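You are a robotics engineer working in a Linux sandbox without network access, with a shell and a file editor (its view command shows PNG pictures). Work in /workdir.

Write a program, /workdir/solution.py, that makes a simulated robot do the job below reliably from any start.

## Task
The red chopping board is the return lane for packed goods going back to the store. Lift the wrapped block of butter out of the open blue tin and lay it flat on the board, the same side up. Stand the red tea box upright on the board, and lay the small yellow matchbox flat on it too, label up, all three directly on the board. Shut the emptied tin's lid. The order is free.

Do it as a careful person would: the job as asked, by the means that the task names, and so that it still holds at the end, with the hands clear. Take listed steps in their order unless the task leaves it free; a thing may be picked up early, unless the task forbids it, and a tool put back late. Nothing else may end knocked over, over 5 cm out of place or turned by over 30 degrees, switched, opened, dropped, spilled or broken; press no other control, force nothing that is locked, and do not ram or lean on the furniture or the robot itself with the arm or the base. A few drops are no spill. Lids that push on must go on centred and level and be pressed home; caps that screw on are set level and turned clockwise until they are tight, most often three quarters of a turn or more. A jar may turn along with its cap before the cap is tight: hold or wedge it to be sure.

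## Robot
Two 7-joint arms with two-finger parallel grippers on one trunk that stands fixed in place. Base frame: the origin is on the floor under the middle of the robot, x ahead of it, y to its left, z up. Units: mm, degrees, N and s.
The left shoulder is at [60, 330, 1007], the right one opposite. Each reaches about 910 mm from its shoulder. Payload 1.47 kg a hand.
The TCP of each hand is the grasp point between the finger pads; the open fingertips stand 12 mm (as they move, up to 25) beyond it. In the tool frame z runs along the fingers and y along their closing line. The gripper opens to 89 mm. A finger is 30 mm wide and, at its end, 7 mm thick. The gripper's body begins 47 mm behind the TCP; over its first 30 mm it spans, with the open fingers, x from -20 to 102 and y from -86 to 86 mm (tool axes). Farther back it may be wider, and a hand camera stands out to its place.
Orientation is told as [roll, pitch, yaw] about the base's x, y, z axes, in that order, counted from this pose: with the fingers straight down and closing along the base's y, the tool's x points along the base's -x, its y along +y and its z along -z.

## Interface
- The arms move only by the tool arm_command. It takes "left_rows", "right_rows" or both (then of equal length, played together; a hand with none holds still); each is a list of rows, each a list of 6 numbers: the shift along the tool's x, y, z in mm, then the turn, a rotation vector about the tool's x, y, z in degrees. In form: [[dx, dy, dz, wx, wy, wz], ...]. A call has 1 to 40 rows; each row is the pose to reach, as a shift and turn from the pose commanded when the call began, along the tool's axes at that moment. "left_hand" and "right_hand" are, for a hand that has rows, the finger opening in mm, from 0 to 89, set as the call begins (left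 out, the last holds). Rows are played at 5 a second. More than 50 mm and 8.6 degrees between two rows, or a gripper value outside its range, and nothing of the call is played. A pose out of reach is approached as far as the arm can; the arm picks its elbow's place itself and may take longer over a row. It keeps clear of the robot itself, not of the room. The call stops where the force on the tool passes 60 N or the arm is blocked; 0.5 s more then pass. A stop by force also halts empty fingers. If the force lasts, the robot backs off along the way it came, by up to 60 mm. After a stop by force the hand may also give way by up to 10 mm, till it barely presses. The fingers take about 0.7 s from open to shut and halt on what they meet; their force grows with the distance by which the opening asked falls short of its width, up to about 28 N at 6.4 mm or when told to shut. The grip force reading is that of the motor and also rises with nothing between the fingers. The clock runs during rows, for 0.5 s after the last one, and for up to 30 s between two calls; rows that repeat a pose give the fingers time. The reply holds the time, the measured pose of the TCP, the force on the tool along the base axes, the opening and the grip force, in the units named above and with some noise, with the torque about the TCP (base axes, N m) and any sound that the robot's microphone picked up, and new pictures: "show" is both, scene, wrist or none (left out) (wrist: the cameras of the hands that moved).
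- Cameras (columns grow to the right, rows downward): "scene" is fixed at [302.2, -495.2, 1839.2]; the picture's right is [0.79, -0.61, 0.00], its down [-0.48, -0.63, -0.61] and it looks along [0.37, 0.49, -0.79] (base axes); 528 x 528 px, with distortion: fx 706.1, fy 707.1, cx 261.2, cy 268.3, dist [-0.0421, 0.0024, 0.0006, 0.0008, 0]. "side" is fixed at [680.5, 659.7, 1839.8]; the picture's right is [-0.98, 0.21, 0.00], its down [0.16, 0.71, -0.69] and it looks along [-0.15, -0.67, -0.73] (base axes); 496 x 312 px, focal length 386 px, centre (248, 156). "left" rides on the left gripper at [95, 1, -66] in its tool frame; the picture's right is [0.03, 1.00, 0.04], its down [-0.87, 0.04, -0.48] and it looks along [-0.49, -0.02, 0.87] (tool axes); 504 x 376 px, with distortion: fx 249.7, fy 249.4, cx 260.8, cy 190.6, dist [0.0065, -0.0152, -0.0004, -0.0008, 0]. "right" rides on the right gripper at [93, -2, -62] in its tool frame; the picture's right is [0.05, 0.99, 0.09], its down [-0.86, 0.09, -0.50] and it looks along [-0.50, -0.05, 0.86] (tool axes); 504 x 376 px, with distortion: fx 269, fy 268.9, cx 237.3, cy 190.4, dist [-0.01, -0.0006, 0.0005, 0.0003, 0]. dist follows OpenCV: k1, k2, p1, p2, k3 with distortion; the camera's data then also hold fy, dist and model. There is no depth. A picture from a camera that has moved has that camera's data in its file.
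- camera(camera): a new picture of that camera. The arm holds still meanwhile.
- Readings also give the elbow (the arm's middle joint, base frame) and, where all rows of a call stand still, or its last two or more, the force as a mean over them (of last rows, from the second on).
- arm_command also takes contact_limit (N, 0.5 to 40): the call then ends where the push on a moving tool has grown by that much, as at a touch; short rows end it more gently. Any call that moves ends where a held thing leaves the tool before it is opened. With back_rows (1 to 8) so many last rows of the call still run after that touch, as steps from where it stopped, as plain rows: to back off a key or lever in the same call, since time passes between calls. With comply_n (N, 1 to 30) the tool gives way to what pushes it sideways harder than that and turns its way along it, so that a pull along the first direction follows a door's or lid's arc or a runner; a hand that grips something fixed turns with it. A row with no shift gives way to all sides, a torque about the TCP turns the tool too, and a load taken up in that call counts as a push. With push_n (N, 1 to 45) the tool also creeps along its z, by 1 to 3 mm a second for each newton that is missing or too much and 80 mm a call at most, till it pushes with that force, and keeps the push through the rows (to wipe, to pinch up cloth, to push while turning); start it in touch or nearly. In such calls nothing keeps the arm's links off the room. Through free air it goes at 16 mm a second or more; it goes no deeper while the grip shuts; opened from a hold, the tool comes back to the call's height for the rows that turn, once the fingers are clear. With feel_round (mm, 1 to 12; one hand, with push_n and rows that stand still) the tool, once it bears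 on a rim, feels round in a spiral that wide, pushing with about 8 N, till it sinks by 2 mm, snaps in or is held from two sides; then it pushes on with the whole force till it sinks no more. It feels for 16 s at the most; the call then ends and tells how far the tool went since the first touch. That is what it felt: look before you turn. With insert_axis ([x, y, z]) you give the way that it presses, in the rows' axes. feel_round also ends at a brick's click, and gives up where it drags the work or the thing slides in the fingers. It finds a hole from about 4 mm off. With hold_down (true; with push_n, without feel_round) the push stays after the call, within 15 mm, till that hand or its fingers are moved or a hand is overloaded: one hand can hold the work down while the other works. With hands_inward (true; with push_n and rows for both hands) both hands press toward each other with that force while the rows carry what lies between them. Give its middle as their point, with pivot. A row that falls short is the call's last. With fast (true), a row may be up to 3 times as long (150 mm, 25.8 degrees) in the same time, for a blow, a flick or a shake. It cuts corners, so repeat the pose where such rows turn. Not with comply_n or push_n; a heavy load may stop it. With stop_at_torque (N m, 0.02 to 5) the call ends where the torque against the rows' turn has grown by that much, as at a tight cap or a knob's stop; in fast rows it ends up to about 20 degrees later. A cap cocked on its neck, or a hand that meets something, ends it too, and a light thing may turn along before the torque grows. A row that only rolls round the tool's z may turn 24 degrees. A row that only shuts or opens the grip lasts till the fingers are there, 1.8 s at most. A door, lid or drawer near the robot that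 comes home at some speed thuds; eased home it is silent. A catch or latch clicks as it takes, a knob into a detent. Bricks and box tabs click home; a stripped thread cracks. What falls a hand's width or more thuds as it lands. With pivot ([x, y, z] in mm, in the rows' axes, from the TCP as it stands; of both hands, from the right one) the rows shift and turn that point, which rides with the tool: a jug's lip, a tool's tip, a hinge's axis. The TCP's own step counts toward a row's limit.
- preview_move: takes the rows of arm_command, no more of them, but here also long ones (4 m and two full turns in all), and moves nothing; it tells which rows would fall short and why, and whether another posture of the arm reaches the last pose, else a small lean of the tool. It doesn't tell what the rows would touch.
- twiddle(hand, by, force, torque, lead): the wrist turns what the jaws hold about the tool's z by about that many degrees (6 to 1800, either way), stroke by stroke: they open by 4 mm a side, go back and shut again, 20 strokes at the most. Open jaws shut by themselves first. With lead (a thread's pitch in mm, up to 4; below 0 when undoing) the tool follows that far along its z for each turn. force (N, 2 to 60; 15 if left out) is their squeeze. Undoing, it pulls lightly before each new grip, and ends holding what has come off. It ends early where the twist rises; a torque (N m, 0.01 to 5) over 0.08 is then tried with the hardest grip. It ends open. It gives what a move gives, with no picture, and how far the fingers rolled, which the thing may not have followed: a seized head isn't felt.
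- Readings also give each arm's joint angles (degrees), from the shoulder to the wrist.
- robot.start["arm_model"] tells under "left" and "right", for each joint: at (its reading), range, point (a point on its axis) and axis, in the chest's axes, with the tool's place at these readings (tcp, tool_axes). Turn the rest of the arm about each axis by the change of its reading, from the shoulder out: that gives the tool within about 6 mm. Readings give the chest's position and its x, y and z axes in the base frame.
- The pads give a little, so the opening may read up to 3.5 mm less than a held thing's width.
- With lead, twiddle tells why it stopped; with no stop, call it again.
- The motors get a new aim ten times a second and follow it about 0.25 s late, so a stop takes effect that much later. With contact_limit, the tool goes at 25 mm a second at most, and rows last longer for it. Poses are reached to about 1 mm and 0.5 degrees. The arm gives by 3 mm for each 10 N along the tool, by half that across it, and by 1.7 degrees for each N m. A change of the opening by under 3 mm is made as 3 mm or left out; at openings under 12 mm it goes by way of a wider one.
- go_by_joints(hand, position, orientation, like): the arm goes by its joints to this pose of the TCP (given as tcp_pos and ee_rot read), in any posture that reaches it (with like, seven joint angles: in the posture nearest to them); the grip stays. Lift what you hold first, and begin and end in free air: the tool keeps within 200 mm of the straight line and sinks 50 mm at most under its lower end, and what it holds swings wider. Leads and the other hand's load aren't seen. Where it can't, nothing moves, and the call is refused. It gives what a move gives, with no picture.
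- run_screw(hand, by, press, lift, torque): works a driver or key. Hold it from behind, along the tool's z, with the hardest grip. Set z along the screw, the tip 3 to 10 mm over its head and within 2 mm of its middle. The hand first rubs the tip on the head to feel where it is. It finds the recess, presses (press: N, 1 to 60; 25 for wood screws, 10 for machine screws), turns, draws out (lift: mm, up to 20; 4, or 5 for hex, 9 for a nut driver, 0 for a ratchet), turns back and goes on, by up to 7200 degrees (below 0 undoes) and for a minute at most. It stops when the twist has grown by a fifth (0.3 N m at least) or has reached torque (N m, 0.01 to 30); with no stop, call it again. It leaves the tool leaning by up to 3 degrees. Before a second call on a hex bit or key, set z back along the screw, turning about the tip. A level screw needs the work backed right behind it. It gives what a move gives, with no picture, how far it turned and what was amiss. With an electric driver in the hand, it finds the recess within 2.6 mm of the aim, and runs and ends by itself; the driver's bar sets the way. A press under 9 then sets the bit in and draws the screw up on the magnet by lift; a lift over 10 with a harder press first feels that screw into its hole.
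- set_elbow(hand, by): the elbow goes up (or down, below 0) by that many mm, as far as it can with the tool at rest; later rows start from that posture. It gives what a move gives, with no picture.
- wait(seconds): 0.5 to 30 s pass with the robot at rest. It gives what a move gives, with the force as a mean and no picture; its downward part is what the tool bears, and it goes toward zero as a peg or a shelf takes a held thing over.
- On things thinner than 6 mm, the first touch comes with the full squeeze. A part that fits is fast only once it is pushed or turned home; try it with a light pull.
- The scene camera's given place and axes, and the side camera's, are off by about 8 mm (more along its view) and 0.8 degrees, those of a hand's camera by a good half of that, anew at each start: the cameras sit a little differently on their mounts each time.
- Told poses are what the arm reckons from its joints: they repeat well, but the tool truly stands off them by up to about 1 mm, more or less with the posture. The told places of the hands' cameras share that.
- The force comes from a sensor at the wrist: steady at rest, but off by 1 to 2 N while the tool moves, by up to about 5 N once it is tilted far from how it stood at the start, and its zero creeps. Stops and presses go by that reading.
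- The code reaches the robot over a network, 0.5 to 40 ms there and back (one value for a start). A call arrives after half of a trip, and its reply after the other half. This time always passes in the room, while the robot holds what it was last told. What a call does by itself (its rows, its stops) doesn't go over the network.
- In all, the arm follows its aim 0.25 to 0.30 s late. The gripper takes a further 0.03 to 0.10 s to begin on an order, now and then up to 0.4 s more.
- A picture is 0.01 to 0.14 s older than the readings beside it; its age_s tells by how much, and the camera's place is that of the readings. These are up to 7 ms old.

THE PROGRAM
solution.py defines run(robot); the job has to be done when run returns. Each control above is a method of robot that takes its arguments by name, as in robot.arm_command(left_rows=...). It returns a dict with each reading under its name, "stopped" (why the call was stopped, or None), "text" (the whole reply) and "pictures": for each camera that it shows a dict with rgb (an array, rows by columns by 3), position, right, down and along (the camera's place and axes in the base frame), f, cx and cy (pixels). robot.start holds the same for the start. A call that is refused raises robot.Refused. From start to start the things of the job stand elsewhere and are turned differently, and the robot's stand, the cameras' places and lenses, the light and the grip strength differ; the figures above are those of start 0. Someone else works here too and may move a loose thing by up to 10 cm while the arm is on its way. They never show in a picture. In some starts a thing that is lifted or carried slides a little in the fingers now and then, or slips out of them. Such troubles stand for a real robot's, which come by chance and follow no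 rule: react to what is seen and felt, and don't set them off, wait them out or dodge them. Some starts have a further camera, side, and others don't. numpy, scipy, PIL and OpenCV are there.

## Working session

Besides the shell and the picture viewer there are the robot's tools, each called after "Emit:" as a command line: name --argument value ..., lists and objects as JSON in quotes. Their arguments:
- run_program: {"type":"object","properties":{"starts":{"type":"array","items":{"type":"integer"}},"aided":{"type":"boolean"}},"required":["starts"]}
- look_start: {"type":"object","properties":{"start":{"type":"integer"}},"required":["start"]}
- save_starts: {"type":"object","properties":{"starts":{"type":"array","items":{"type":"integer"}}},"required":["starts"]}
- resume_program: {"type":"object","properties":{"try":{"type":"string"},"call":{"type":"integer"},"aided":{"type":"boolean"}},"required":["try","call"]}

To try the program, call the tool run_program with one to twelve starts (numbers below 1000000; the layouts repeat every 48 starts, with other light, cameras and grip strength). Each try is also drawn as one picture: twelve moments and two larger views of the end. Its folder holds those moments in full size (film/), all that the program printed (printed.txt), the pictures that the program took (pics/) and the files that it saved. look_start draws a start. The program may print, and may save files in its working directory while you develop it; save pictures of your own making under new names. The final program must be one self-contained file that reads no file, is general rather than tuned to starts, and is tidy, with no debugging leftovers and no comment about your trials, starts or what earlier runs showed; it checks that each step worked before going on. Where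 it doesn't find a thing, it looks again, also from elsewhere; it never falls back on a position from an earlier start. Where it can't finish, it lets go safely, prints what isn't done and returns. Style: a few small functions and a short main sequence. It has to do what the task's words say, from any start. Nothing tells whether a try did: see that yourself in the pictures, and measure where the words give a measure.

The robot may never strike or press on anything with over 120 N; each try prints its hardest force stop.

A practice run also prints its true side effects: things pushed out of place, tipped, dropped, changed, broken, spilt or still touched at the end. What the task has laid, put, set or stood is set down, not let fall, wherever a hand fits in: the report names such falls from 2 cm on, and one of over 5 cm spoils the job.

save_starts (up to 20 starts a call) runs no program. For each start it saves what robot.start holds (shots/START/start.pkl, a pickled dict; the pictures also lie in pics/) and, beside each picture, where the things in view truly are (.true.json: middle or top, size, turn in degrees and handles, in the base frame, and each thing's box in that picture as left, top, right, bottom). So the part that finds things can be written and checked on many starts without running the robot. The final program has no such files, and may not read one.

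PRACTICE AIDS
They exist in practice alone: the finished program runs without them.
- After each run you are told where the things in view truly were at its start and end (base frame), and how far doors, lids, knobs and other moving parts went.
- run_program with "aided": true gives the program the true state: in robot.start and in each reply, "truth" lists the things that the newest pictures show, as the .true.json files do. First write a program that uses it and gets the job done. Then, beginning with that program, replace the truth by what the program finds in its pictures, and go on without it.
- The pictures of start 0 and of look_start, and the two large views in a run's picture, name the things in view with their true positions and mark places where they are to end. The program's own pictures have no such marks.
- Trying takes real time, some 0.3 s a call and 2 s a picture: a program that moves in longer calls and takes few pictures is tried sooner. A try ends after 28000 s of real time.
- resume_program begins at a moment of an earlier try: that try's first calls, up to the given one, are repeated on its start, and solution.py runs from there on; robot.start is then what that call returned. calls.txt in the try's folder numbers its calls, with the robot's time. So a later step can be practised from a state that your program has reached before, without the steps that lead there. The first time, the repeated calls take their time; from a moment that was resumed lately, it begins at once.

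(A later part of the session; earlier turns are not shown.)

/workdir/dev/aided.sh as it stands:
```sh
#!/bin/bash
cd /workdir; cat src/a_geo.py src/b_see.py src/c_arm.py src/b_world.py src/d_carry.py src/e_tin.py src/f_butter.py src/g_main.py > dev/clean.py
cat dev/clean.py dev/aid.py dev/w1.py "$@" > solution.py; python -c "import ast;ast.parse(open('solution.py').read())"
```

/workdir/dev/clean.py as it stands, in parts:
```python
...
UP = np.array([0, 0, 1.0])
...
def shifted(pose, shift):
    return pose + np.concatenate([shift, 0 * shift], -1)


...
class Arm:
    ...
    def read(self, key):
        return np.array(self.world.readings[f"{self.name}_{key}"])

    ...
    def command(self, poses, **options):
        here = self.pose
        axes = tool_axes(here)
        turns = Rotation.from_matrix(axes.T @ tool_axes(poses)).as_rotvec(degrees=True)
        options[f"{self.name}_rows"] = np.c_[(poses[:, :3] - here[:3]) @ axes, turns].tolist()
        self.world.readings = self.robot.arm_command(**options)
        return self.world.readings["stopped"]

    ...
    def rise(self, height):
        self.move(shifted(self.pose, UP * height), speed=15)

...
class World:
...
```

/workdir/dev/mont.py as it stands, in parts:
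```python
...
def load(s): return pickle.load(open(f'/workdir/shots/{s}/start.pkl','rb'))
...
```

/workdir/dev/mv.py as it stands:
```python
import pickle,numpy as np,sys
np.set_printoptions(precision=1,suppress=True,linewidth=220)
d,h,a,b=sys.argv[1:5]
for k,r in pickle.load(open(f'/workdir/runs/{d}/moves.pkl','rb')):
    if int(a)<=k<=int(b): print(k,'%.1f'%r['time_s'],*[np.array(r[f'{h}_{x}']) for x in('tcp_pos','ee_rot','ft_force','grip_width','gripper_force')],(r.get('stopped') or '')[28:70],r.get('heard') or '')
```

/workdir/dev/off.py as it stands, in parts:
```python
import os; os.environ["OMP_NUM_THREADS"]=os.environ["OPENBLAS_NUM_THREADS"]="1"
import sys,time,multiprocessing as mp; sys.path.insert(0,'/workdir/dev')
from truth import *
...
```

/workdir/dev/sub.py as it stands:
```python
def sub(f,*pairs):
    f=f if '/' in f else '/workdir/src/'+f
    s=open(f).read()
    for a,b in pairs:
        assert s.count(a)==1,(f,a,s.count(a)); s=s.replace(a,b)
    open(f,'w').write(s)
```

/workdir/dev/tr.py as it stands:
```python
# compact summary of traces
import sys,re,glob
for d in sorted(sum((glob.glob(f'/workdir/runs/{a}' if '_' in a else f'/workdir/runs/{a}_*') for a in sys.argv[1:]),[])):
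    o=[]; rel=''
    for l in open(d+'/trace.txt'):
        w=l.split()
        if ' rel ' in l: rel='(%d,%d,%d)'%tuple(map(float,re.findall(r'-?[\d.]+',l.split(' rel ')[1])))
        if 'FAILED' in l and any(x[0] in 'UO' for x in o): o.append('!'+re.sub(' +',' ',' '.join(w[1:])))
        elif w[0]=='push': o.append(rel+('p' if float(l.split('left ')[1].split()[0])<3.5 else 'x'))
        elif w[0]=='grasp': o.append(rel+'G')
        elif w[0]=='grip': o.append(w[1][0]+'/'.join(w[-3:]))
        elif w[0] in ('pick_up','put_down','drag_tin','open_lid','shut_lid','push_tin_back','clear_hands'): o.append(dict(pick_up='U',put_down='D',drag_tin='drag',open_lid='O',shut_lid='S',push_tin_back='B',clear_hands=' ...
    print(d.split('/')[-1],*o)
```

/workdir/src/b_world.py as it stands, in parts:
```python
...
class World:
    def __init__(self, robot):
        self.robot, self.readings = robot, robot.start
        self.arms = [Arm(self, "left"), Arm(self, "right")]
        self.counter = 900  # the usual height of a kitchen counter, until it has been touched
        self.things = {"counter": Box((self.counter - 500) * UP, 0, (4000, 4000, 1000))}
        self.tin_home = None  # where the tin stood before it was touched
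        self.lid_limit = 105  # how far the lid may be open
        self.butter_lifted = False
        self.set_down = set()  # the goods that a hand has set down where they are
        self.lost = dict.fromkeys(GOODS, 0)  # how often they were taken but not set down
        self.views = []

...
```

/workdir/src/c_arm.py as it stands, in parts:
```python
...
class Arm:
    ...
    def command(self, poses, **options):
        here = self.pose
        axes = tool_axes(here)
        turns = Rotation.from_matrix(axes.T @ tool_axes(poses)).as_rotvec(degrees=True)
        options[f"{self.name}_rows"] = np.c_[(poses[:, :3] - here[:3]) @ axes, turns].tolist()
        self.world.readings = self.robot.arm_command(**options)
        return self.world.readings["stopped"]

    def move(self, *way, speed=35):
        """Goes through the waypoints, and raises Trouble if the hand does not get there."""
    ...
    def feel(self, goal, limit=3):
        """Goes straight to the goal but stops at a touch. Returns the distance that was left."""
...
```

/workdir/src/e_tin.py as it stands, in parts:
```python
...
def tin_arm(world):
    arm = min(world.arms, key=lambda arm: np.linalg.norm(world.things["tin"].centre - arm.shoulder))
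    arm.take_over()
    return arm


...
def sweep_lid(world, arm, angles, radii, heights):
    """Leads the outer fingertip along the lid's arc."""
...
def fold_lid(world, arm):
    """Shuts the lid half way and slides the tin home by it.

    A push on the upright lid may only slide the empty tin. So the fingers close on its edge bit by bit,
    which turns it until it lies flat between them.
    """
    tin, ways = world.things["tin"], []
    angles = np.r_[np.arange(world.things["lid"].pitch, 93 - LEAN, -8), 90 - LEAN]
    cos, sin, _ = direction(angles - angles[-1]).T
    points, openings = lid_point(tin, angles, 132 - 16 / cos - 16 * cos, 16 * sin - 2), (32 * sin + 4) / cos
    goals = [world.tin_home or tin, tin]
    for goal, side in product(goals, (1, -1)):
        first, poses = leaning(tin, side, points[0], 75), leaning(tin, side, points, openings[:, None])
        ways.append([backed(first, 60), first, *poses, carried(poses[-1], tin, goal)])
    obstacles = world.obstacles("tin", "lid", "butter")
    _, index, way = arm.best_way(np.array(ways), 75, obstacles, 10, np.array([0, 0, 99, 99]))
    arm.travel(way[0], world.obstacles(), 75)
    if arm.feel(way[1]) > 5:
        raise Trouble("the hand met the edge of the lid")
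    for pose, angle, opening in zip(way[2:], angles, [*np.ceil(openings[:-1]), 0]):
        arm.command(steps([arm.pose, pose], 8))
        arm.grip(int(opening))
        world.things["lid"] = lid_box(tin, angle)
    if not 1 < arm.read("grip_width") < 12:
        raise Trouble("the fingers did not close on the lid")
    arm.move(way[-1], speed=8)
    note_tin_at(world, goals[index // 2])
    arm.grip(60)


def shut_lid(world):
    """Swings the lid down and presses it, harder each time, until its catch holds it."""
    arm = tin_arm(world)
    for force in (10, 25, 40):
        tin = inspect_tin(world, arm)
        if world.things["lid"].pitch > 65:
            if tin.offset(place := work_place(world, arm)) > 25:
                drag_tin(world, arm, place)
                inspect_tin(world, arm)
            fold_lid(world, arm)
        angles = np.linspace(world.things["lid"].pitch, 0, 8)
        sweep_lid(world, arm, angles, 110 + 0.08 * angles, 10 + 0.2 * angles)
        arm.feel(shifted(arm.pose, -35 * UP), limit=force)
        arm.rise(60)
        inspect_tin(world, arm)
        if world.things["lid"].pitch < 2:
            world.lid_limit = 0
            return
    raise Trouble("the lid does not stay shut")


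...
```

View /workdir/runs/058_start51/m.png

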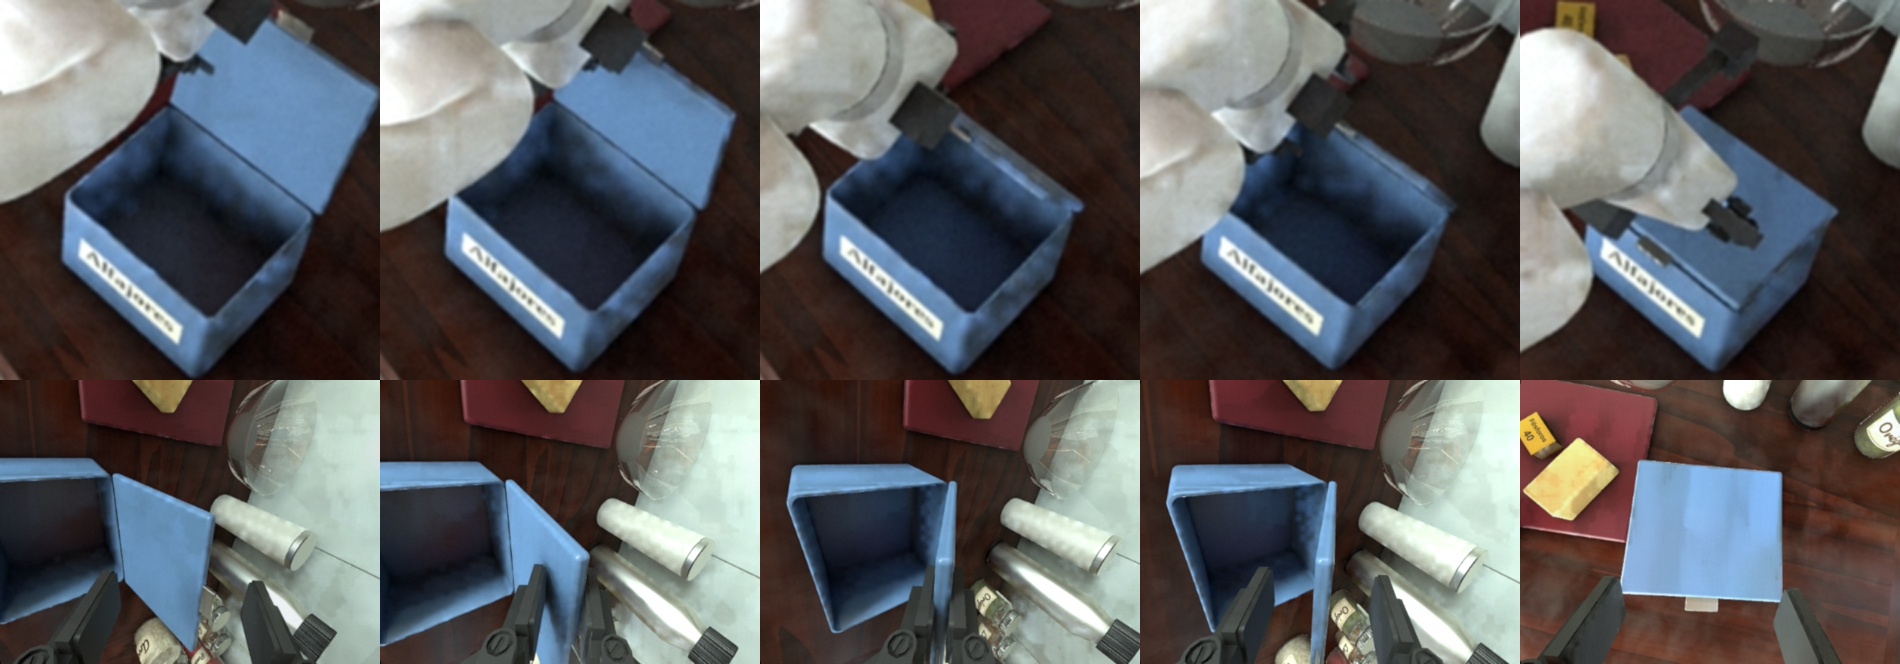

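```bash
cd /workdir && python dev/mv.py 058_start51 right 14 55 | cut -c1-130; tail -5 runs/058_start51/trace.txt; python - <<'E'
import pickle,glob
for d in sorted(glob.glob('/workdir/runs/05[128]_*')):
    M=pickle.load(open(d+'/moves.pkl','rb')); print(d[-11:],[(k,str(r['heard'])[:40]) for k,r in M if k>=0 and r.get('heard')])
E
```

```text
14 767.2 [ 558.2 -325.3 1084.7] [   0.    33.9 -173.2] [-0.4 -0.2 -0.3] 88.9 0.0  
16 773.4 [ 663.1 -278.7 1150.6] [ 34.6   0.2 -83.8] [-0.2 -0.4 -0.5] 88.9 0.0  
17 774.2 [ 663.7 -277.5 1151.9] [ 35.   -0.1 -83.4] [-0.4 -0.3 -0.4] 88.9 0.0  
18 775.9 [ 663.7 -277.5 1151.8] [ 35.   -0.1 -83.4] [-0.4 -0.4 -0.4] 74.8 0.0  
21 779.2 [ 698.6 -273.4 1103.2] [ 35.   -0.1 -83.4] [-0.5 -0.3 -0.3] 74.8 0.1  
22 779.9 [ 694.4 -275.  1106.9] [ 35.   -0.1 -83.4] [-0.2 -0.2 -0.7] 74.8 0.1  
23 781.9 [ 694.6 -274.7 1107.6] [ 35.   -0.1 -83.4] [-0.3 -0.2 -0.3] 42.9 0.0  
24 783.1 [ 679.3 -275.7 1113.9] [ 35.   -0.1 -83.4] [-0.4 -0.3 -0.5] 42.9 0.1  
25 785.0 [ 678.3 -275.8 1116.3] [ 34.8   0.1 -83.4] [-0.2 -0.3 -0.8] 41.1 0.2 ): the held thing left the tool; the comma 
26 786.0 [ 664.4 -278.2 1117.8] [ 34.9   0.1 -83.4] [ 0.3 -0.2 -0.1] 33.2 0.1  
27 787.5 [ 664.1 -278.  1123.3] [ 35.4   0.2 -83.4] [-0.5 -0.1  0.7] 22.0 2.2 ): the held thing left the tool; the comma 
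30 788.8 [ 648.1 -279.8 1116.2] [ 35.2  -0.2 -83.4] [-0.3 -0.2 -0.4] 26.0 0.4  
31 790.5 [ 648.  -279.8 1116.2] [ 35.2  -0.2 -83.4] [-0.4 -0.2 -0.3] 20.0 0.2  
32 791.7 [ 632.7 -281.6 1114.8] [ 34.9   0.2 -83.4] [-0.1 -0.2 -0.4] 20.0 0.1  
33 793.4 [ 632.6 -281.6 1113.7] [ 34.9   0.2 -83.5] [-0.3 -0.5 -0.6] 14.3 1.1  
34 794.6 [ 617.  -283.1 1108.5] [ 35.    0.2 -83.5] [-0.3 -0.5 -0.3] 14.1 0.0  
35 796.4 [ 617.1 -283.  1108.3] [ 34.9   0.2 -83.5] [-0.4 -0.4 -0.2] 9.9 0.6  
36 797.5 [ 601.5 -285.1 1099. ] [ 35.1  -0.2 -83.2] [-0.3 -0.4 -0.4] 9.9 0.0  
37 799.3 [ 602.1 -284.8 1101.3] [ 35.6  -0.1 -83.2] [-0.3 -0.5  2. ] 7.9 26.2  
40 801.9 [ 676.6 -276.7 1101.5] [ 35.3  -0.1 -83.3] [-0.9 -0.8  4.7] 7.9 26.4  
41 804.3 [ 676.7 -276.3 1101.5] [ 35.4  -0.1 -83.3] [-0.4 -0.2 -0.3] 60.5 0.0  
44 805.8 [ 637.1 -281.5 1140.7] [ 34.2  -0.1 -83.2] [-0.3 -0.2 -0.7] 60.5 0.1  
45 808.4 [ 664.2 -277.7 1103.6] [ 34.7  -0.1 -83.2] [-0.4 -0.4 -0.5] 60.5 0.1  
46 813.1 [ 602.2 -284.8 1008.2] [ 35.1   0.3 -83.3] [-0.4 -0.3 -0.3] 60.5 0.2  
47 814.6 [ 603.8 -284.5 1006.5] [ 36.4   0.1 -83.3] [-0.3 -0.1  2.3] 60.7 1.0 ): the force on the tool changed by as muc 
48 816.0 [ 602.9 -284.6 1006.6] [ 35.9   0.4 -83.6] [-0.5 -0.2  2.8] 60.7 1.4 ): the force on the tool changed by as muc 
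49 817.4 [ 603.2 -284.7 1064.5] [ 34.7   0.2 -83.6] [-0.2 -0.4 -0.5] 60.5 0.1  
50 822.8 [ 632.3 -316.8 1085.3] [  -0.1   33.6 -173.2] [-0.1  0.  -0.5] 60.5 0.0  
51 823.5 [ 632.5 -316.9 1084.8] [  -0.1   34.3 -173.1] [-0.2 -0.3 -0.5] 60.5 0.1  
52 825.7 [ 632.3 -316.7 1084.4] [  -0.1   34.3 -173.6] [ 0.1 -0.3 -0.3] 88.9 0.0  
   see tin #6 s1.15 moved 5
   see tin #7 s1.17 moved 0
fold_lid right t=804 call 43
   see tin #16 s0.92 moved 2
shut_lid t=826 call 53
051_start11 [(202, 'click')]
051_start18 [(268, 'click')]
051_start19 [(188, 'click')]
051_start26 [(207, 'click')]
/051_start5 [(164, 'click')]
/051_start8 [(177, 'click')]
052_start48 [(309, 'click')]
052_start49 [(253, 'click')]
052_start51 [(364, 'thud, thud')]
052_start52 [(455, 'click')]
052_start54 [(209, 'click')]
052_start55 []
052_start57 []
052_start58 [(170, 'click')]
052_start60 [(237, 'click')]
052_start61 [(134, 'click')]
052_start62 [(145, 'click')]
052_start63 [(252, 'click')]
058_start51 []
```

```bash
cd /workdir && cat > dev/x9.py <<'E'
def _run(robot):
    w=World(robot); arm=w.arms[1]; arm.opening=60; p=arm.pose; p[3]=35
    for d in range(0,26,2):
        arm.command(shifted(p,-d*UP)[None]); print(d,arm.pose,arm.read('ft_force'),arm.read('grip_width'),arm.read('gripper_force'),w.readings['stopped'],w.readings.get('heard'))
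        if w.readings.get('heard') or arm.read('ft_force')[2]>45: break
    arm.rise(50)
E
dev/aided.sh dev/x9.py; sed -n 398,406p runs/058_start51/calls.txt; wc -l runs/058_start51/calls.txt
```

```text
398 804.3 s camera
399 804.4 s camera
400 805.8 s arm_command
401 808.4 s arm_command
402 813.1 s arm_command
403 814.6 s arm_command
404 816.0 s arm_command
405 817.4 s arm_command
406 822.8 s arm_command
411 runs/058_start51/calls.txt
```

Emit:
resume_program --try "058_start51" --call 402 --aided true

```text
start 51: the program crashed; ended at 821 s after 8 calls; force stops 0; side effects: none; picture: runs/059_start51/film.png
truly, at the start (base frame, mm): butter middle [682.0, -317.0, 917.0], turned -117.0 degrees; chopping board middle [768.0, -11.0, 901.0], turned -178.0 degrees; tea box middle [539.0, -27.0, 955.0], turned 95.0 degrees; matchbox middle [587.0, 218.0, 903.0], turned 4.0 degrees; pantry tin lid middle [743.0, -305.0, 1062.0], turned to 79.6 degrees (shut 0.0, open 105.0); mate cup middle [529.0, 329.0, 943.0], turned -138.0 degrees
truly, at the end (base frame, mm): butter middle [728.0, -113.0, 925.0], turned -28.0 degrees; chopping board middle [769.0, -11.0, 901.0], turned -178.0 degrees; tea box middle [615.0, 26.0, 964.0], turned 124.0 degrees; matchbox middle [785.0, -37.0, 915.0], turned -133.0 degrees; pantry tin lid middle [686.0, -309.0, 1000.0], turned to -0.0 degrees (shut 0.0, open 105.0); pantry tin middle [687.0, -309.0, 945.0], turned -83.0 degrees; mate cup middle [529.0, 329.0, 943.0], turned -138.0 degrees; matchbox tray middle [785.0, -37.0, 913.0], slid to 0.0 (shut 0.0, open 38.0); straw tin middle [954.0, -326.0, 995.0], turned 131.0 degrees; straw tin lid middle [954.0, -326.0, 1102.0], turned 131.0 degrees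; kettle lid middle [625.0, 585.0, 1045.0], turned -127.0 degrees; thermos flask middle [943.0, -448.0, 1033.0], turned 144.0 degrees; glass bowl middle [958.0, -159.0, 946.0], turned -111.0 degrees; stove kettle middle [607.0, 604.0, 1015.0], turned -47.0 degrees; lid middle [909.0, -564.0, 1019.0], turned -103.0 degrees; storage jar middle [909.0, -564.0, 959.0], turned -103.0 degrees
truly, parts that move: pantry tin lid turns from 0 (shut) to 105 (open) degrees: 79.6 at the start, -0 to 102.4 on the way, -0 at the end; matchbox tray slides from 0 (shut) to 38 (open) mm: 0 at the start, 0 to 0 on the way, 0 at the end; gas cooker oven knob turns from 0 (shut) to 210 (open) degrees: 0 at the start, 0 to 0 on the way, 0 at the end
0 [ 602.1 -284.7 1008.3   35.1    0.3   96.7] [-0.2 -0.2 -0.3] 60.5 0.0 None None
2 [ 602.4 -285.  1007.4   35.2    0.2   96.7] [ 0.1 -0.5  1.6] 60.7 1.1 None None
4 [ 602.2 -284.5 1006.6   35.3    0.2   96.6] [ 0.1 -0.5  4.5] 61.2 2.4 None None
6 [ 602.8 -284.6 1005.8   35.8    0.2   96.7] [ 0.5 -0.5  7.2] 61.6 4.4 None None
8 [ 603.3 -284.5 1005.2   35.8    0.3   96.7] [-0.4 -0.3 11.6] 62.5 5.2 None None
10 [ 603.  -284.6 1003.6   35.6    0.1   96.7] [-0.4 -0.3 17.7] 63.6 7.7 None None
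12 [ 602.1 -284.8 1000.2   35.6    0.2   96.6] [-1.7 -0.3 21.5] 64.0 10.3 None click
t=820 calls 8
Traceback (most recent call last):
  File "solution.py", line 1312, in run
    try: _run(spy)
         ~~~~^^^^^
  File "solution.py", line 1319, in _run
    arm.rise(50)
    ~~~~~~~~^^^^
  File "solution.py", line 504, in rise
    self.move(shifted(self.pose, UP * height), speed=15)
    ~~~~~~~~~^^^^^^^^^^^^^^^^^^^^^^^^^^^^^^^^^^^^^^^^^^^
  File "solution.py", line 471, in move
    raise Trouble(stopped or f"the {self.name} hand did not reach its pose")
<run_path>.Trouble: the right hand did not reach its pose
```

```bash
cd /workdir && cat > /tmp/p.py <<'E'
import sys; sys.path.insert(0,'/workdir/dev')
from sub import sub
sub('c_arm.py',('''        return self.world.readings["stopped"]
''','''        self.world.clicked |= "click" in str(self.world.readings.get("heard"))
        return self.world.readings["stopped"]
'''))
sub('b_world.py',("        self.butter_lifted = False\n","        self.clicked = False  # whether the lid's catch has been heard\n        self.butter_lifted = False\n"))
sub('e_tin.py',("16 * sin - 2), (32 * sin + 4) / cos","16 * sin - 2), (32 * sin + 7) / cos"),
('''def shut_lid(world):
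    """Swings the lid down and presses it, harder each time, until its catch holds it."""
    arm = tin_arm(world)
    for force in (10, 25, 40):
''','''def press_lid(world, arm):
    """Swings the lid down and presses it, harder each time, until its catch clicks."""
    angles, world.clicked = np.linspace(world.things["lid"].pitch, 0, 6), False
    sweep_lid(world, arm, angles, 118 - angles / 12, 10 + angles / 5)
    above = shifted(arm.pose, 60 * UP)
    for force in (12, 25, 40):
        arm.feel(shifted(above, -120 * UP), limit=force)
        if world.clicked:
            break
    arm.move(above, speed=15)


def shut_lid(world):
    arm = tin_arm(world)
    for _ in range(3):
'''),
('''        angles = np.linspace(world.things["lid"].pitch, 0, 8)
        sweep_lid(world, arm, angles, 110 + 0.08 * angles, 10 + 0.2 * angles)
        arm.feel(shifted(arm.pose, -35 * UP), limit=force)
        arm.rise(60)
''','''        press_lid(world, arm)
'''),('if world.things["lid"].pitch < 2:','if world.things["lid"].pitch < (10 if world.clicked else 2):'))
sub('/workdir/dev/tr.py',("elif w[0]=='push': o.append(rel+('p' if float(l.split('left ')[1].split()[0])<3.5 else 'x'))","elif w[0].startswith('push_butter'): o.append(rel+('x' if w[0][-1]=='x' else 'p'))"),("elif w[0]=='grasp'","elif w[0]=='fold_lid': o.append('F')\n        elif w[0]=='reach_round_butter'"))
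E
python /tmp/p.py; dev/aided.sh; head -3 runs/052_start49/printed.txt; grep -n "" runs/052_start49/trace.txt | sed -n 20,30p; python dev/mv.py 052_start49 left 56 72 | cut -c1-120;  python dev/mv.py 052_start49 right 60 60 | cut -c1-120
```

```text
bring_to_board: no clear way for the left hand
bring_to_board: no clear way for the left hand
Done.
20:   grip tea box 66 68.3 6.6
21:pick_up tea box t=110 call 41
22:   see tea box #14 s1.10 moved 1 err [-0.4 -0.   0.4] -0.1
23:put_down left tea box t=123 call 48
24:   see matchbox #15 s1.25 moved 3 err [ 0.9 -1.   0.4] 0.3
25:   see matchbox #16 s1.23 moved 1 err [ 0.1 -0.9  0.4] 0.1
26:   grip matchbox 35 38.1 18.8
27:pick_up matchbox t=147 call 62
28:clear_hands t=165 call 69
29:   see tin #21 s1.16 moved 5 err [0.6 5.1 0.4] -0.1 lid 78/104
30:   see board #22 s1.07 moved 2 err [-1.8  0.7  0.4] -0.1
56 138.9 [234.2 814.1 930.1] [-0.3 29.8 98.2] [ 0.3 -0.2  0.6] 40.0 0.1  
57 140.1 [234.2 814.1 930.1] [-0.3 29.8 98.2] [ 0.3 -0.1  0.5] 40.0 0.0  
58 141.3 [234.2 814.1 930.1] [-0.3 29.8 98.2] [ 0.4 -0.2  0.5] 40.0 0.1  
59 143.3 [234.2 814.1 930.1] [-0.3 29.8 98.2] [ 0.3 -0.1  0.7] 38.1 18.3  
60 144.5 [234.2 814.1 930.1] [-0.3 29.8 98.2] [ 0.2 -0.4  0.6] 38.1 19.0  
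61 145.7 [234.2 814.1 930.1] [-0.3 29.8 98.2] [ 0.3 -0.1  0.5] 38.1 18.8  
62 147.1 [234.1 814.1 975.1] [-0.3 29.8 98.2] [0.6 0.2 0.1] 38.1 18.9  
63 150.9 [234.6 813.6 930.4] [-0.3 29.9 98.2] [ 0.6 -0.4  1.3] 38.1 18.9 ): the force on the tool changed by as muc 
64 151.8 [234.1 814.1 930.4] [-0.3 29.9 98.3] [ 0.5 -0.4  1.1] 38.1 18.7 : the force on the tool changed by as much 
65 153.6 [234.1 814.1 930.4] [-0.3 29.9 98.3] [ 0.7 -0.4  0.9] 54.3 0.0  
66 155.6 [ 233.7  814.  1030.1] [-0.3 29.8 98.2] [ 0.3 -0.2  0.6] 54.3 0.0  
67 161.0 [ 431.5  350.7 1240.8] [  0.7  45.  165.7] [0.9 0.5 0.6] 54.3 0.0  
68 162.9 [ 432.   351.4 1240.4] [  0.6  45.  165.6] [0.9 0.9 1. ] 54.3 0.1  
69 164.6 [ 432.   351.3 1240.5] [  0.6  45.  165.6] [0.9 1.  0.9] 88.8 0.0  
60 144.5 [ 431.9 -350.1 1241.6] [   0.4   45.  -164.4] [ 0.2 -0.3  0.3] 88.8 0.0  
```

Emit:
run_program --starts '[48,51,52,55,57,35]' --aided true

```text
start 48: the program ran to its end; ended at 502 s after 231 calls; force stops 0; side effects: none; picture: runs/060_start48/film.png
truly, at the start (base frame, mm): butter middle [696.0, -201.0, 924.0], turned 56.0 degrees; chopping board middle [757.0, 155.0, 908.0], turned 172.0 degrees; tea box middle [519.0, -134.0, 962.0], turned 106.0 degrees; matchbox middle [497.0, 220.0, 910.0], turned -96.0 degrees; pantry tin lid middle [763.0, -198.0, 1069.0], turned to 88.6 degrees (shut 0.0, open 105.0); matchbox tray middle [497.0, 220.0, 907.0], slid to 0.0 (shut 0.0, open 38.0)
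truly, at the end (base frame, mm): butter middle [705.0, 56.0, 932.0], turned 172.0 degrees; chopping board middle [757.0, 155.0, 908.0], turned 172.0 degrees; tea box middle [748.0, 277.0, 974.0], turned 173.0 degrees; matchbox middle [716.0, 145.0, 922.0], turned 172.0 degrees; pantry tin lid middle [688.0, -185.0, 1006.0], turned to -0.0 degrees (shut 0.0, open 105.0); mate cup middle [511.0, 494.0, 949.0], turned 174.0 degrees; coffee cup middle [820.0, 302.0, 1397.0], turned -149.0 degrees; pantry tin middle [688.0, -185.0, 952.0], turned -93.0 degrees
truly, parts that move: pantry tin lid turns from 0 (shut) to 105 (open) degrees: 88.6 at the start, -0 to 104 on the way, -0 at the end; matchbox tray slides from 0 (shut) to 38 (open) mm: 0 at the start, 0 to 0 on the way, 0 at the end
shut_lid: the fingers did not close on the lid
Done.
t=502 calls 231

start 51: the program ran to its end; ended at 410 s after 196 calls; force stops 0; side effects: none; picture: runs/060_start51/film.png
truly, at the start (base frame, mm): butter middle [682.0, -317.0, 917.0], turned -117.0 degrees; chopping board middle [768.0, -11.0, 901.0], turned -178.0 degrees; tea box middle [539.0, -27.0, 955.0], turned 95.0 degrees; matchbox middle [587.0, 218.0, 903.0], turned 4.0 degrees; pantry tin lid middle [743.0, -305.0, 1062.0], turned to 79.6 degrees (shut 0.0, open 105.0); mate cup middle [529.0, 329.0, 943.0], turned -138.0 degrees
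truly, at the end (base frame, mm): 
truly, parts that move: pantry tin lid turns from 0 (shut) to 105 (open) degrees: 79.6 at the start, -0 to 102.1 on the way, -0 at the end; matchbox tray slides from 0 (shut) to 38 (open) mm: 0 at the start, 0 to 0 on the way, 0 at the end; gas cooker oven knob turns from 0 (shut) to 210 (open) degrees: 0 at the start, 0 to 0 on the way, 0 at the end
Done.
t=410 calls 196

start 52: the program ran to its end; ended at 534 s after 261 calls; force stops 0; side effects: none; picture: runs/060_start52/film.png
truly, at the start (base frame, mm): butter middle [760.0, -139.0, 927.0], turned 44.0 degrees; chopping board middle [777.0, 186.0, 911.0], turned -175.0 degrees; tea box middle [595.0, -167.0, 965.0], turned 76.0 degrees; matchbox middle [519.0, 172.0, 913.0], turned 54.0 degrees; pantry tin lid middle [821.0, -131.0, 1072.0], turned to 88.6 degrees (shut 0.0, open 105.0); matchbox tray middle [519.0, 172.0, 910.0], slid to 0.0 (shut 0.0, open 38.0)
truly, at the end (base frame, mm): butter middle [757.0, 77.0, 935.0], turned 170.0 degrees; chopping board middle [778.0, 185.0, 911.0], turned -175.0 degrees; tea box middle [744.0, 306.0, 977.0], turned -175.0 degrees; matchbox middle [741.0, 170.0, 925.0], turned -10.0 degrees; pantry tin lid middle [754.0, -129.0, 1009.0], turned to -0.0 degrees (shut 0.0, open 105.0); mate cup middle [537.0, 468.0, 952.0], turned 129.0 degrees; coffee cup middle [829.0, 332.0, 1400.0], turned -146.0 degrees
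truly, parts that move: pantry tin lid turns from 0 (shut) to 105 (open) degrees: 88.6 at the start, -0 to 101.6 on the way, -0 at the end; matchbox tray slides from 0 (shut) to 38 (open) mm: 0 at the start, 0 to 0 on the way, 0 at the end
bring_to_board: stopped in row 6 (left hand): the held thing left the tool; the commanded pose is now the measured one
bring_to_board: stopped in row 8 (right hand): the held thing left the tool; the commanded pose is now the measured one
Done.
t=534 calls 261

start 55: the program ran to its end; ended at 361 s after 177 calls; force stops 0; side effects: none; picture: runs/060_start55/film.png
truly, at the start (base frame, mm): butter middle [367.0, -594.0, 919.0], turned 156.0 degrees; chopping board middle [628.0, -473.0, 903.0], turned 134.0 degrees; tea box middle [353.0, -400.0, 957.0], turned 12.0 degrees; matchbox middle [421.0, -299.0, 905.0], turned -26.0 degrees; pantry tin lid middle [415.0, -664.0, 1063.0], turned to 101.3 degrees (shut 0.0, open 105.0); matchbox tray middle [421.0, -299.0, 903.0], slid to 0.0 (shut 0.0, open 38.0)
truly, at the end (base frame, mm): 
truly, parts that move: pantry tin lid turns from 0 (shut) to 105 (open) degrees: 101.3 at the start, -0 to 101.4 on the way, -0 at the end; matchbox tray slides from 0 (shut) to 38 (open) mm: 0 at the start, 0 to 0 on the way, 0 at the end
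Done.
t=360 calls 177

start 57: the program ran to its end; ended at 392 s after 192 calls; force stops 0; side effects: none; picture: runs/060_start57/film.png
truly, at the start (base frame, mm): butter middle [709.0, -240.0, 921.0], turned -30.0 degrees; chopping board middle [805.0, 90.0, 905.0], turned 179.0 degrees; tea box middle [510.0, -53.0, 959.0], turned -129.0 degrees; matchbox middle [522.0, 120.0, 907.0], turned -37.0 degrees; pantry tin lid middle [766.0, -248.0, 1066.0], turned to 77.0 degrees (shut 0.0, open 105.0); matchbox tray middle [522.0, 120.0, 905.0], slid to 0.0 (shut 0.0, open 38.0)
truly, at the end (base frame, mm): butter middle [762.0, -15.0, 929.0], turned 179.0 degrees; chopping board middle [805.0, 90.0, 905.0], turned 179.0 degrees; tea box middle [781.0, 210.0, 971.0], turned 179.0 degrees; matchbox middle [763.0, 76.0, 919.0], turned -1.0 degrees; pantry tin lid middle [713.0, -236.0, 1004.0], turned to -0.0 degrees (shut 0.0, open 105.0); mate cup middle [674.0, 434.0, 947.0], turned -154.0 degrees; pantry tin middle [714.0, -236.0, 949.0], turned -103.0 degrees
truly, parts that move: pantry tin lid turns from 0 (shut) to 105 (open) degrees: 77 at the start, -0 to 102 on the way, -0 at the end; matchbox tray slides from 0 (shut) to 38 (open) mm: 0 at the start, 0 to 0 on the way, 0 at the end
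Done.
t=392 calls 192

start 35: the program ran to its end; ended at 440 s after 202 calls; force stops 0; side effects: none; picture: runs/060_start35/film.png
truly, at the start (base frame, mm): butter middle [737.0, -137.0, 925.0], turned -102.0 degrees; chopping board middle [761.0, 165.0, 909.0], turned -167.0 degrees; tea box middle [500.0, 221.0, 963.0], turned 108.0 degrees; matchbox middle [504.0, 380.0, 911.0], turned -29.0 degrees; pantry tin lid middle [829.0, -131.0, 1070.0], turned to 97.7 degrees (shut 0.0, open 105.0); matchbox tray middle [504.0, 380.0, 908.0], slid to 0.0 (shut 0.0, open 38.0)
truly, at the end (base frame, mm): butter middle [741.0, 57.0, 933.0], turned 13.0 degrees; chopping board middle [762.0, 165.0, 909.0], turned -167.0 degrees; tea box middle [705.0, 279.0, 975.0], turned -167.0 degrees; matchbox middle [722.0, 143.0, 923.0], turned -107.0 degrees; pantry tin lid middle [751.0, -140.0, 1007.0], turned to -0.0 degrees (shut 0.0, open 105.0); mate cup middle [556.0, 462.0, 950.0], turned 127.0 degrees; coffee cup middle [813.0, 332.0, 1398.0], turned -145.0 degrees
truly, parts that move: pantry tin lid turns from 0 (shut) to 105 (open) degrees: 97.7 at the start, -0 to 105 on the way, -0 at the end; matchbox tray slides from 0 (shut) to 38 (open) mm: 0 at the start, 0 to 0.1 on the way, 0.1 at the end; gas cooker oven knob turns from 0 (shut) to 210 (open) degrees: 0 at the start, 0 to 0 on the way, 0 at the end; gas cooker small ring knob turns from 0 (shut) to 160 (open) degrees: -0 at the start, -0 to -0 on the way, -0 at the end
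Done.
t=440 calls 202
```

```bash
cd /workdir && python dev/tr.py 060; grep -n "clear_hands\|put_down\|see tin" runs/060_start48/trace.txt | tail -22; python dev/mv.py 060_start48 right 155 192 | cut -c1-120
```

```text
060_start35 t66/68.8/11.3 U D m52/54.8/18.3 U D drag O (-16,6,71)p (-10,4,68)p (8,-7,53)x (8,-7,53)p (-7,0,46)G b47/49.6/11.7 D b47/49.6/10.9 U D F S B CLEAR187 CLEAR202
060_start48 t66/68.8/10.1 U D m35/38.0/16.1 U D drag O (0,-9,62)x (0,-9,62)p (5,-13,56)p (-8,0,51)p (-1,-7,41)G b49/51.6/7.7 D b49/51.2/8.5 U D CLEAR180 S B CLEAR215 CLEAR231
060_start51 t66/69.5/12.0 U D m35/38.1/18.1 U D drag O (-6,-4,56)p (6,-16,46)G b47/49.3/7.7 D b47/49.3/8.0 U D F S B CLEAR180 CLEAR196
060_start52 t64/65.9/8.2 U CLEAR44 t64/65.9/7.8 U D m33/37.8/20.9 U D drag O (5,-6,43)G b47/50.3/13.3 CLEAR140 O (-6,6,39)G b47/50.3/14.0 D b47/50.3/13.7 U D F S B CLEAR247 CLEAR261
060_start55 t64/67.0/9.8 U D m35/38.1/16.3 U D drag O (-4,6,27)G b49/53.6/12.9 D b49/53.6/13.1 U D F S B CLEAR162 CLEAR177
060_start57 t64/67.6/11.2 U D m35/38.0/16.5 U D drag O (-5,-4,-17)p (1,15,-34)G b47/49.6/8.4 D b47/49.2/9.6 U D F S B CLEAR177 CLEAR192
23:put_down left tea box t=90 call 37
29:put_down left matchbox t=121 call 54
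30:   see tin #18 s1.00 moved 9 err [-6.   0.4 -0.2] 0.4 lid 90/89
33:   see tin #19 s1.17 moved 6 err [-0.6 -0.  -0.2] 0.6 lid 90/89
36:   see tin #20 s1.19 moved 1 err [ 0.   0.  -0.2] 0.6 lid 103/102
39:   see tin #21 s1.19 moved 1 err [-0.4 -0.3 -0.2] 0.6 lid 103/102
42:   see tin #22 s1.19 moved 0 err [-0.4 -0.5 -0.2] 0.6 lid 103/102
45:   see tin #23 s1.19 moved 1 err [ 0.   0.1 -0.2] 0.4 lid 105/104
48:   see tin #24 s1.19 moved 1 err [ 0.1  0.7 -0.2] 0.2 lid 105/104
54:put_down right butter t=324 call 137
60:put_down left butter t=358 call 156
61:   see tin #29 s1.19 moved 1 err [-0.2 -0.4 -0.2] 0.4 lid 105/104
62:clear_hands t=406 call 180
63:   see tin #34 s0.86 moved 58 err [ 1.6  0.3 -0.2] -0.3 lid 45/42
67:   see tin #37 s1.11 moved 1 err [ 2.1  0.4 -0.2] -0.4 lid 45/42
73:   see tin #38 s0.72 moved 5 err [ 6.6  0.1 -0.2] 0.2 lid 41/42
75:   see tin #39 s0.98 moved 5 err [-0.7  0.2 -0.2] 0.4 lid 0/-0
77:   see tin #40 s0.97 moved 0 err [-1.   0.3 -0.2] 0.4 lid 0/-0
79:clear_hands t=473 call 215
80:   see tin #45 s1.00 moved 4 err [ 2.8  1.  -0.2] 0.5 lid 0/-0
84:   see tin #48 s1.01 moved 0 err [ 3.2  1.1 -0.2] 0.5 lid 0/-0
90:clear_hands t=502 call 231
155 358.5 [ 430.3 -349.3 1241.2] [   0.    44.8 -164.8] [ 1.8 -1.2  0.4] 88.8 0.0  
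157 362.0 [ 430.4 -349.4 1241.1] [   0.    44.8 -164.8] [ 2.1 -1.2  0.3] 88.8 0.1  
158 366.4 [ 577.1 -176.8 1091.6] [  0.1  34.1 174.8] [ 1.5 -1.4  0.4] 88.8 0.1  
160 372.0 [ 693.4 -155.  1156.9] [ 34.9  -0.3 -95.6] [ 1.6 -1.   0. ] 88.8 0.0  
161 372.7 [ 693.  -152.7 1157.9] [ 35.    0.5 -95.1] [ 1.7 -1.1  0.2] 88.8 0.1  
162 374.5 [ 693.1 -152.8 1157.9] [ 35.    0.5 -95.2] [ 1.8 -1.1  0.1] 74.8 0.0  
163 377.6 [ 726.6 -156.9 1108.2] [ 35.2   0.1 -95.2] [ 1.7 -1.4  0.3] 74.8 0.0  
164 378.3 [ 724.2 -155.8 1112.6] [ 34.8  -0.2 -95.2] [ 1.4 -1.   0. ] 74.8 0.2  
165 380.3 [ 724.2 -155.7 1112.5] [ 34.8  -0.2 -95.2] [ 1.4 -0.9  0. ] 50.0 0.0  
166 381.4 [ 708.8 -155.7 1120.2] [ 34.9  -0.1 -95.5] [ 1.5 -1.7  0.5] 50.0 0.0  
167 383.1 [ 708.8 -155.4 1119.8] [ 35.   -0.1 -95.6] [ 1.4 -1.1  0.4] 38.8 0.1  
168 384.3 [ 693.5 -153.2 1124.1] [ 35.1  -0.1 -95.1] [ 2.1 -0.6  0.6] 39.2 0.1  
169 385.6 [ 693.  -152.8 1123.5] [ 34.8   0.  -95.1] [ 1.6 -0.8  0.6] 32.0 0.3 ): the held thing left the tool; the comm
170 386.6 [ 677.2 -152.  1123.6] [ 34.8   0.1 -95.1] [ 1.9 -1.4  0.4] 32.0 0.4  
171 388.3 [ 677.4 -152.  1124.1] [ 34.7   0.1 -95.1] [ 1.5 -1.1  0.2] 24.0 0.0  
172 389.4 [ 661.3 -150.7 1120.6] [ 35.1  -0.2 -95.6] [ 1.7 -0.8  0.3] 24.0 0.1  
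173 391.1 [ 661.6 -149.9 1120.2] [ 35.1  -0.2 -95.6] [ 1.8 -1.1 -0.1] 18.0 0.1  
174 392.1 [ 645.7 -148.8 1116.5] [ 35.2  -0.2 -94.9] [ 1.3 -0.8  0.2] 18.0 0.1  
175 393.8 [ 646.6 -149.6 1116.6] [ 34.9   0.2 -94.9] [ 1.7 -1.1  0.1] 13.2 0.0  
176 394.9 [ 629.  -146.9 1106. ] [ 35.2  -0.2 -95.4] [ 1.8 -1.4  0.3] 13.2 0.0  
177 396.7 [ 628.9 -146.9 1106. ] [ 35.2  -0.2 -95.4] [ 1.7 -1.3  0.3] 0.0 21.8  
178 398.0 [ 628.5 -147.9 1155.7] [ 35.2  -0.1 -95.4] [ 1.4 -1.7  0.1] 0.0 21.5  
179 403.4 [ 428.8 -349.6 1240. ] [   0.    45.2 -165.3] [ 2.  -1.3  0.3] 0.0 21.8  
180 405.5 [ 429.3 -349.2 1239.9] [   0.    45.1 -165.3] [ 1.8 -1.3  0.3] 88.8 0.0  
185 408.9 [ 352.3 -130.7 1273.3] [  0.1  47.6 172.3] [ 2.2 -1.5 -0.1] 88.8 0.1  
187 413.2 [ 431.3 -351.2 1239.3] [  -0.5   45.2 -165.3] [ 1.9 -1.2  0.3] 88.8 0.1  
188 414.9 [ 431. -350. 1239.] [  -0.1   45.  -165.1] [ 2.1 -1.3  0.6] 88.8 0.0  
189 417.0 [ 430.6 -350.5 1239.3] [  -0.1   45.1 -165.2] [ 1.9 -1.2  0.5] 88.8 0.1  
191 420.1 [ 430.7 -350.2 1239.4] [  -0.1   45.1 -165.1] [ 1.6 -1.4  0.3] 88.8 0.0  
```

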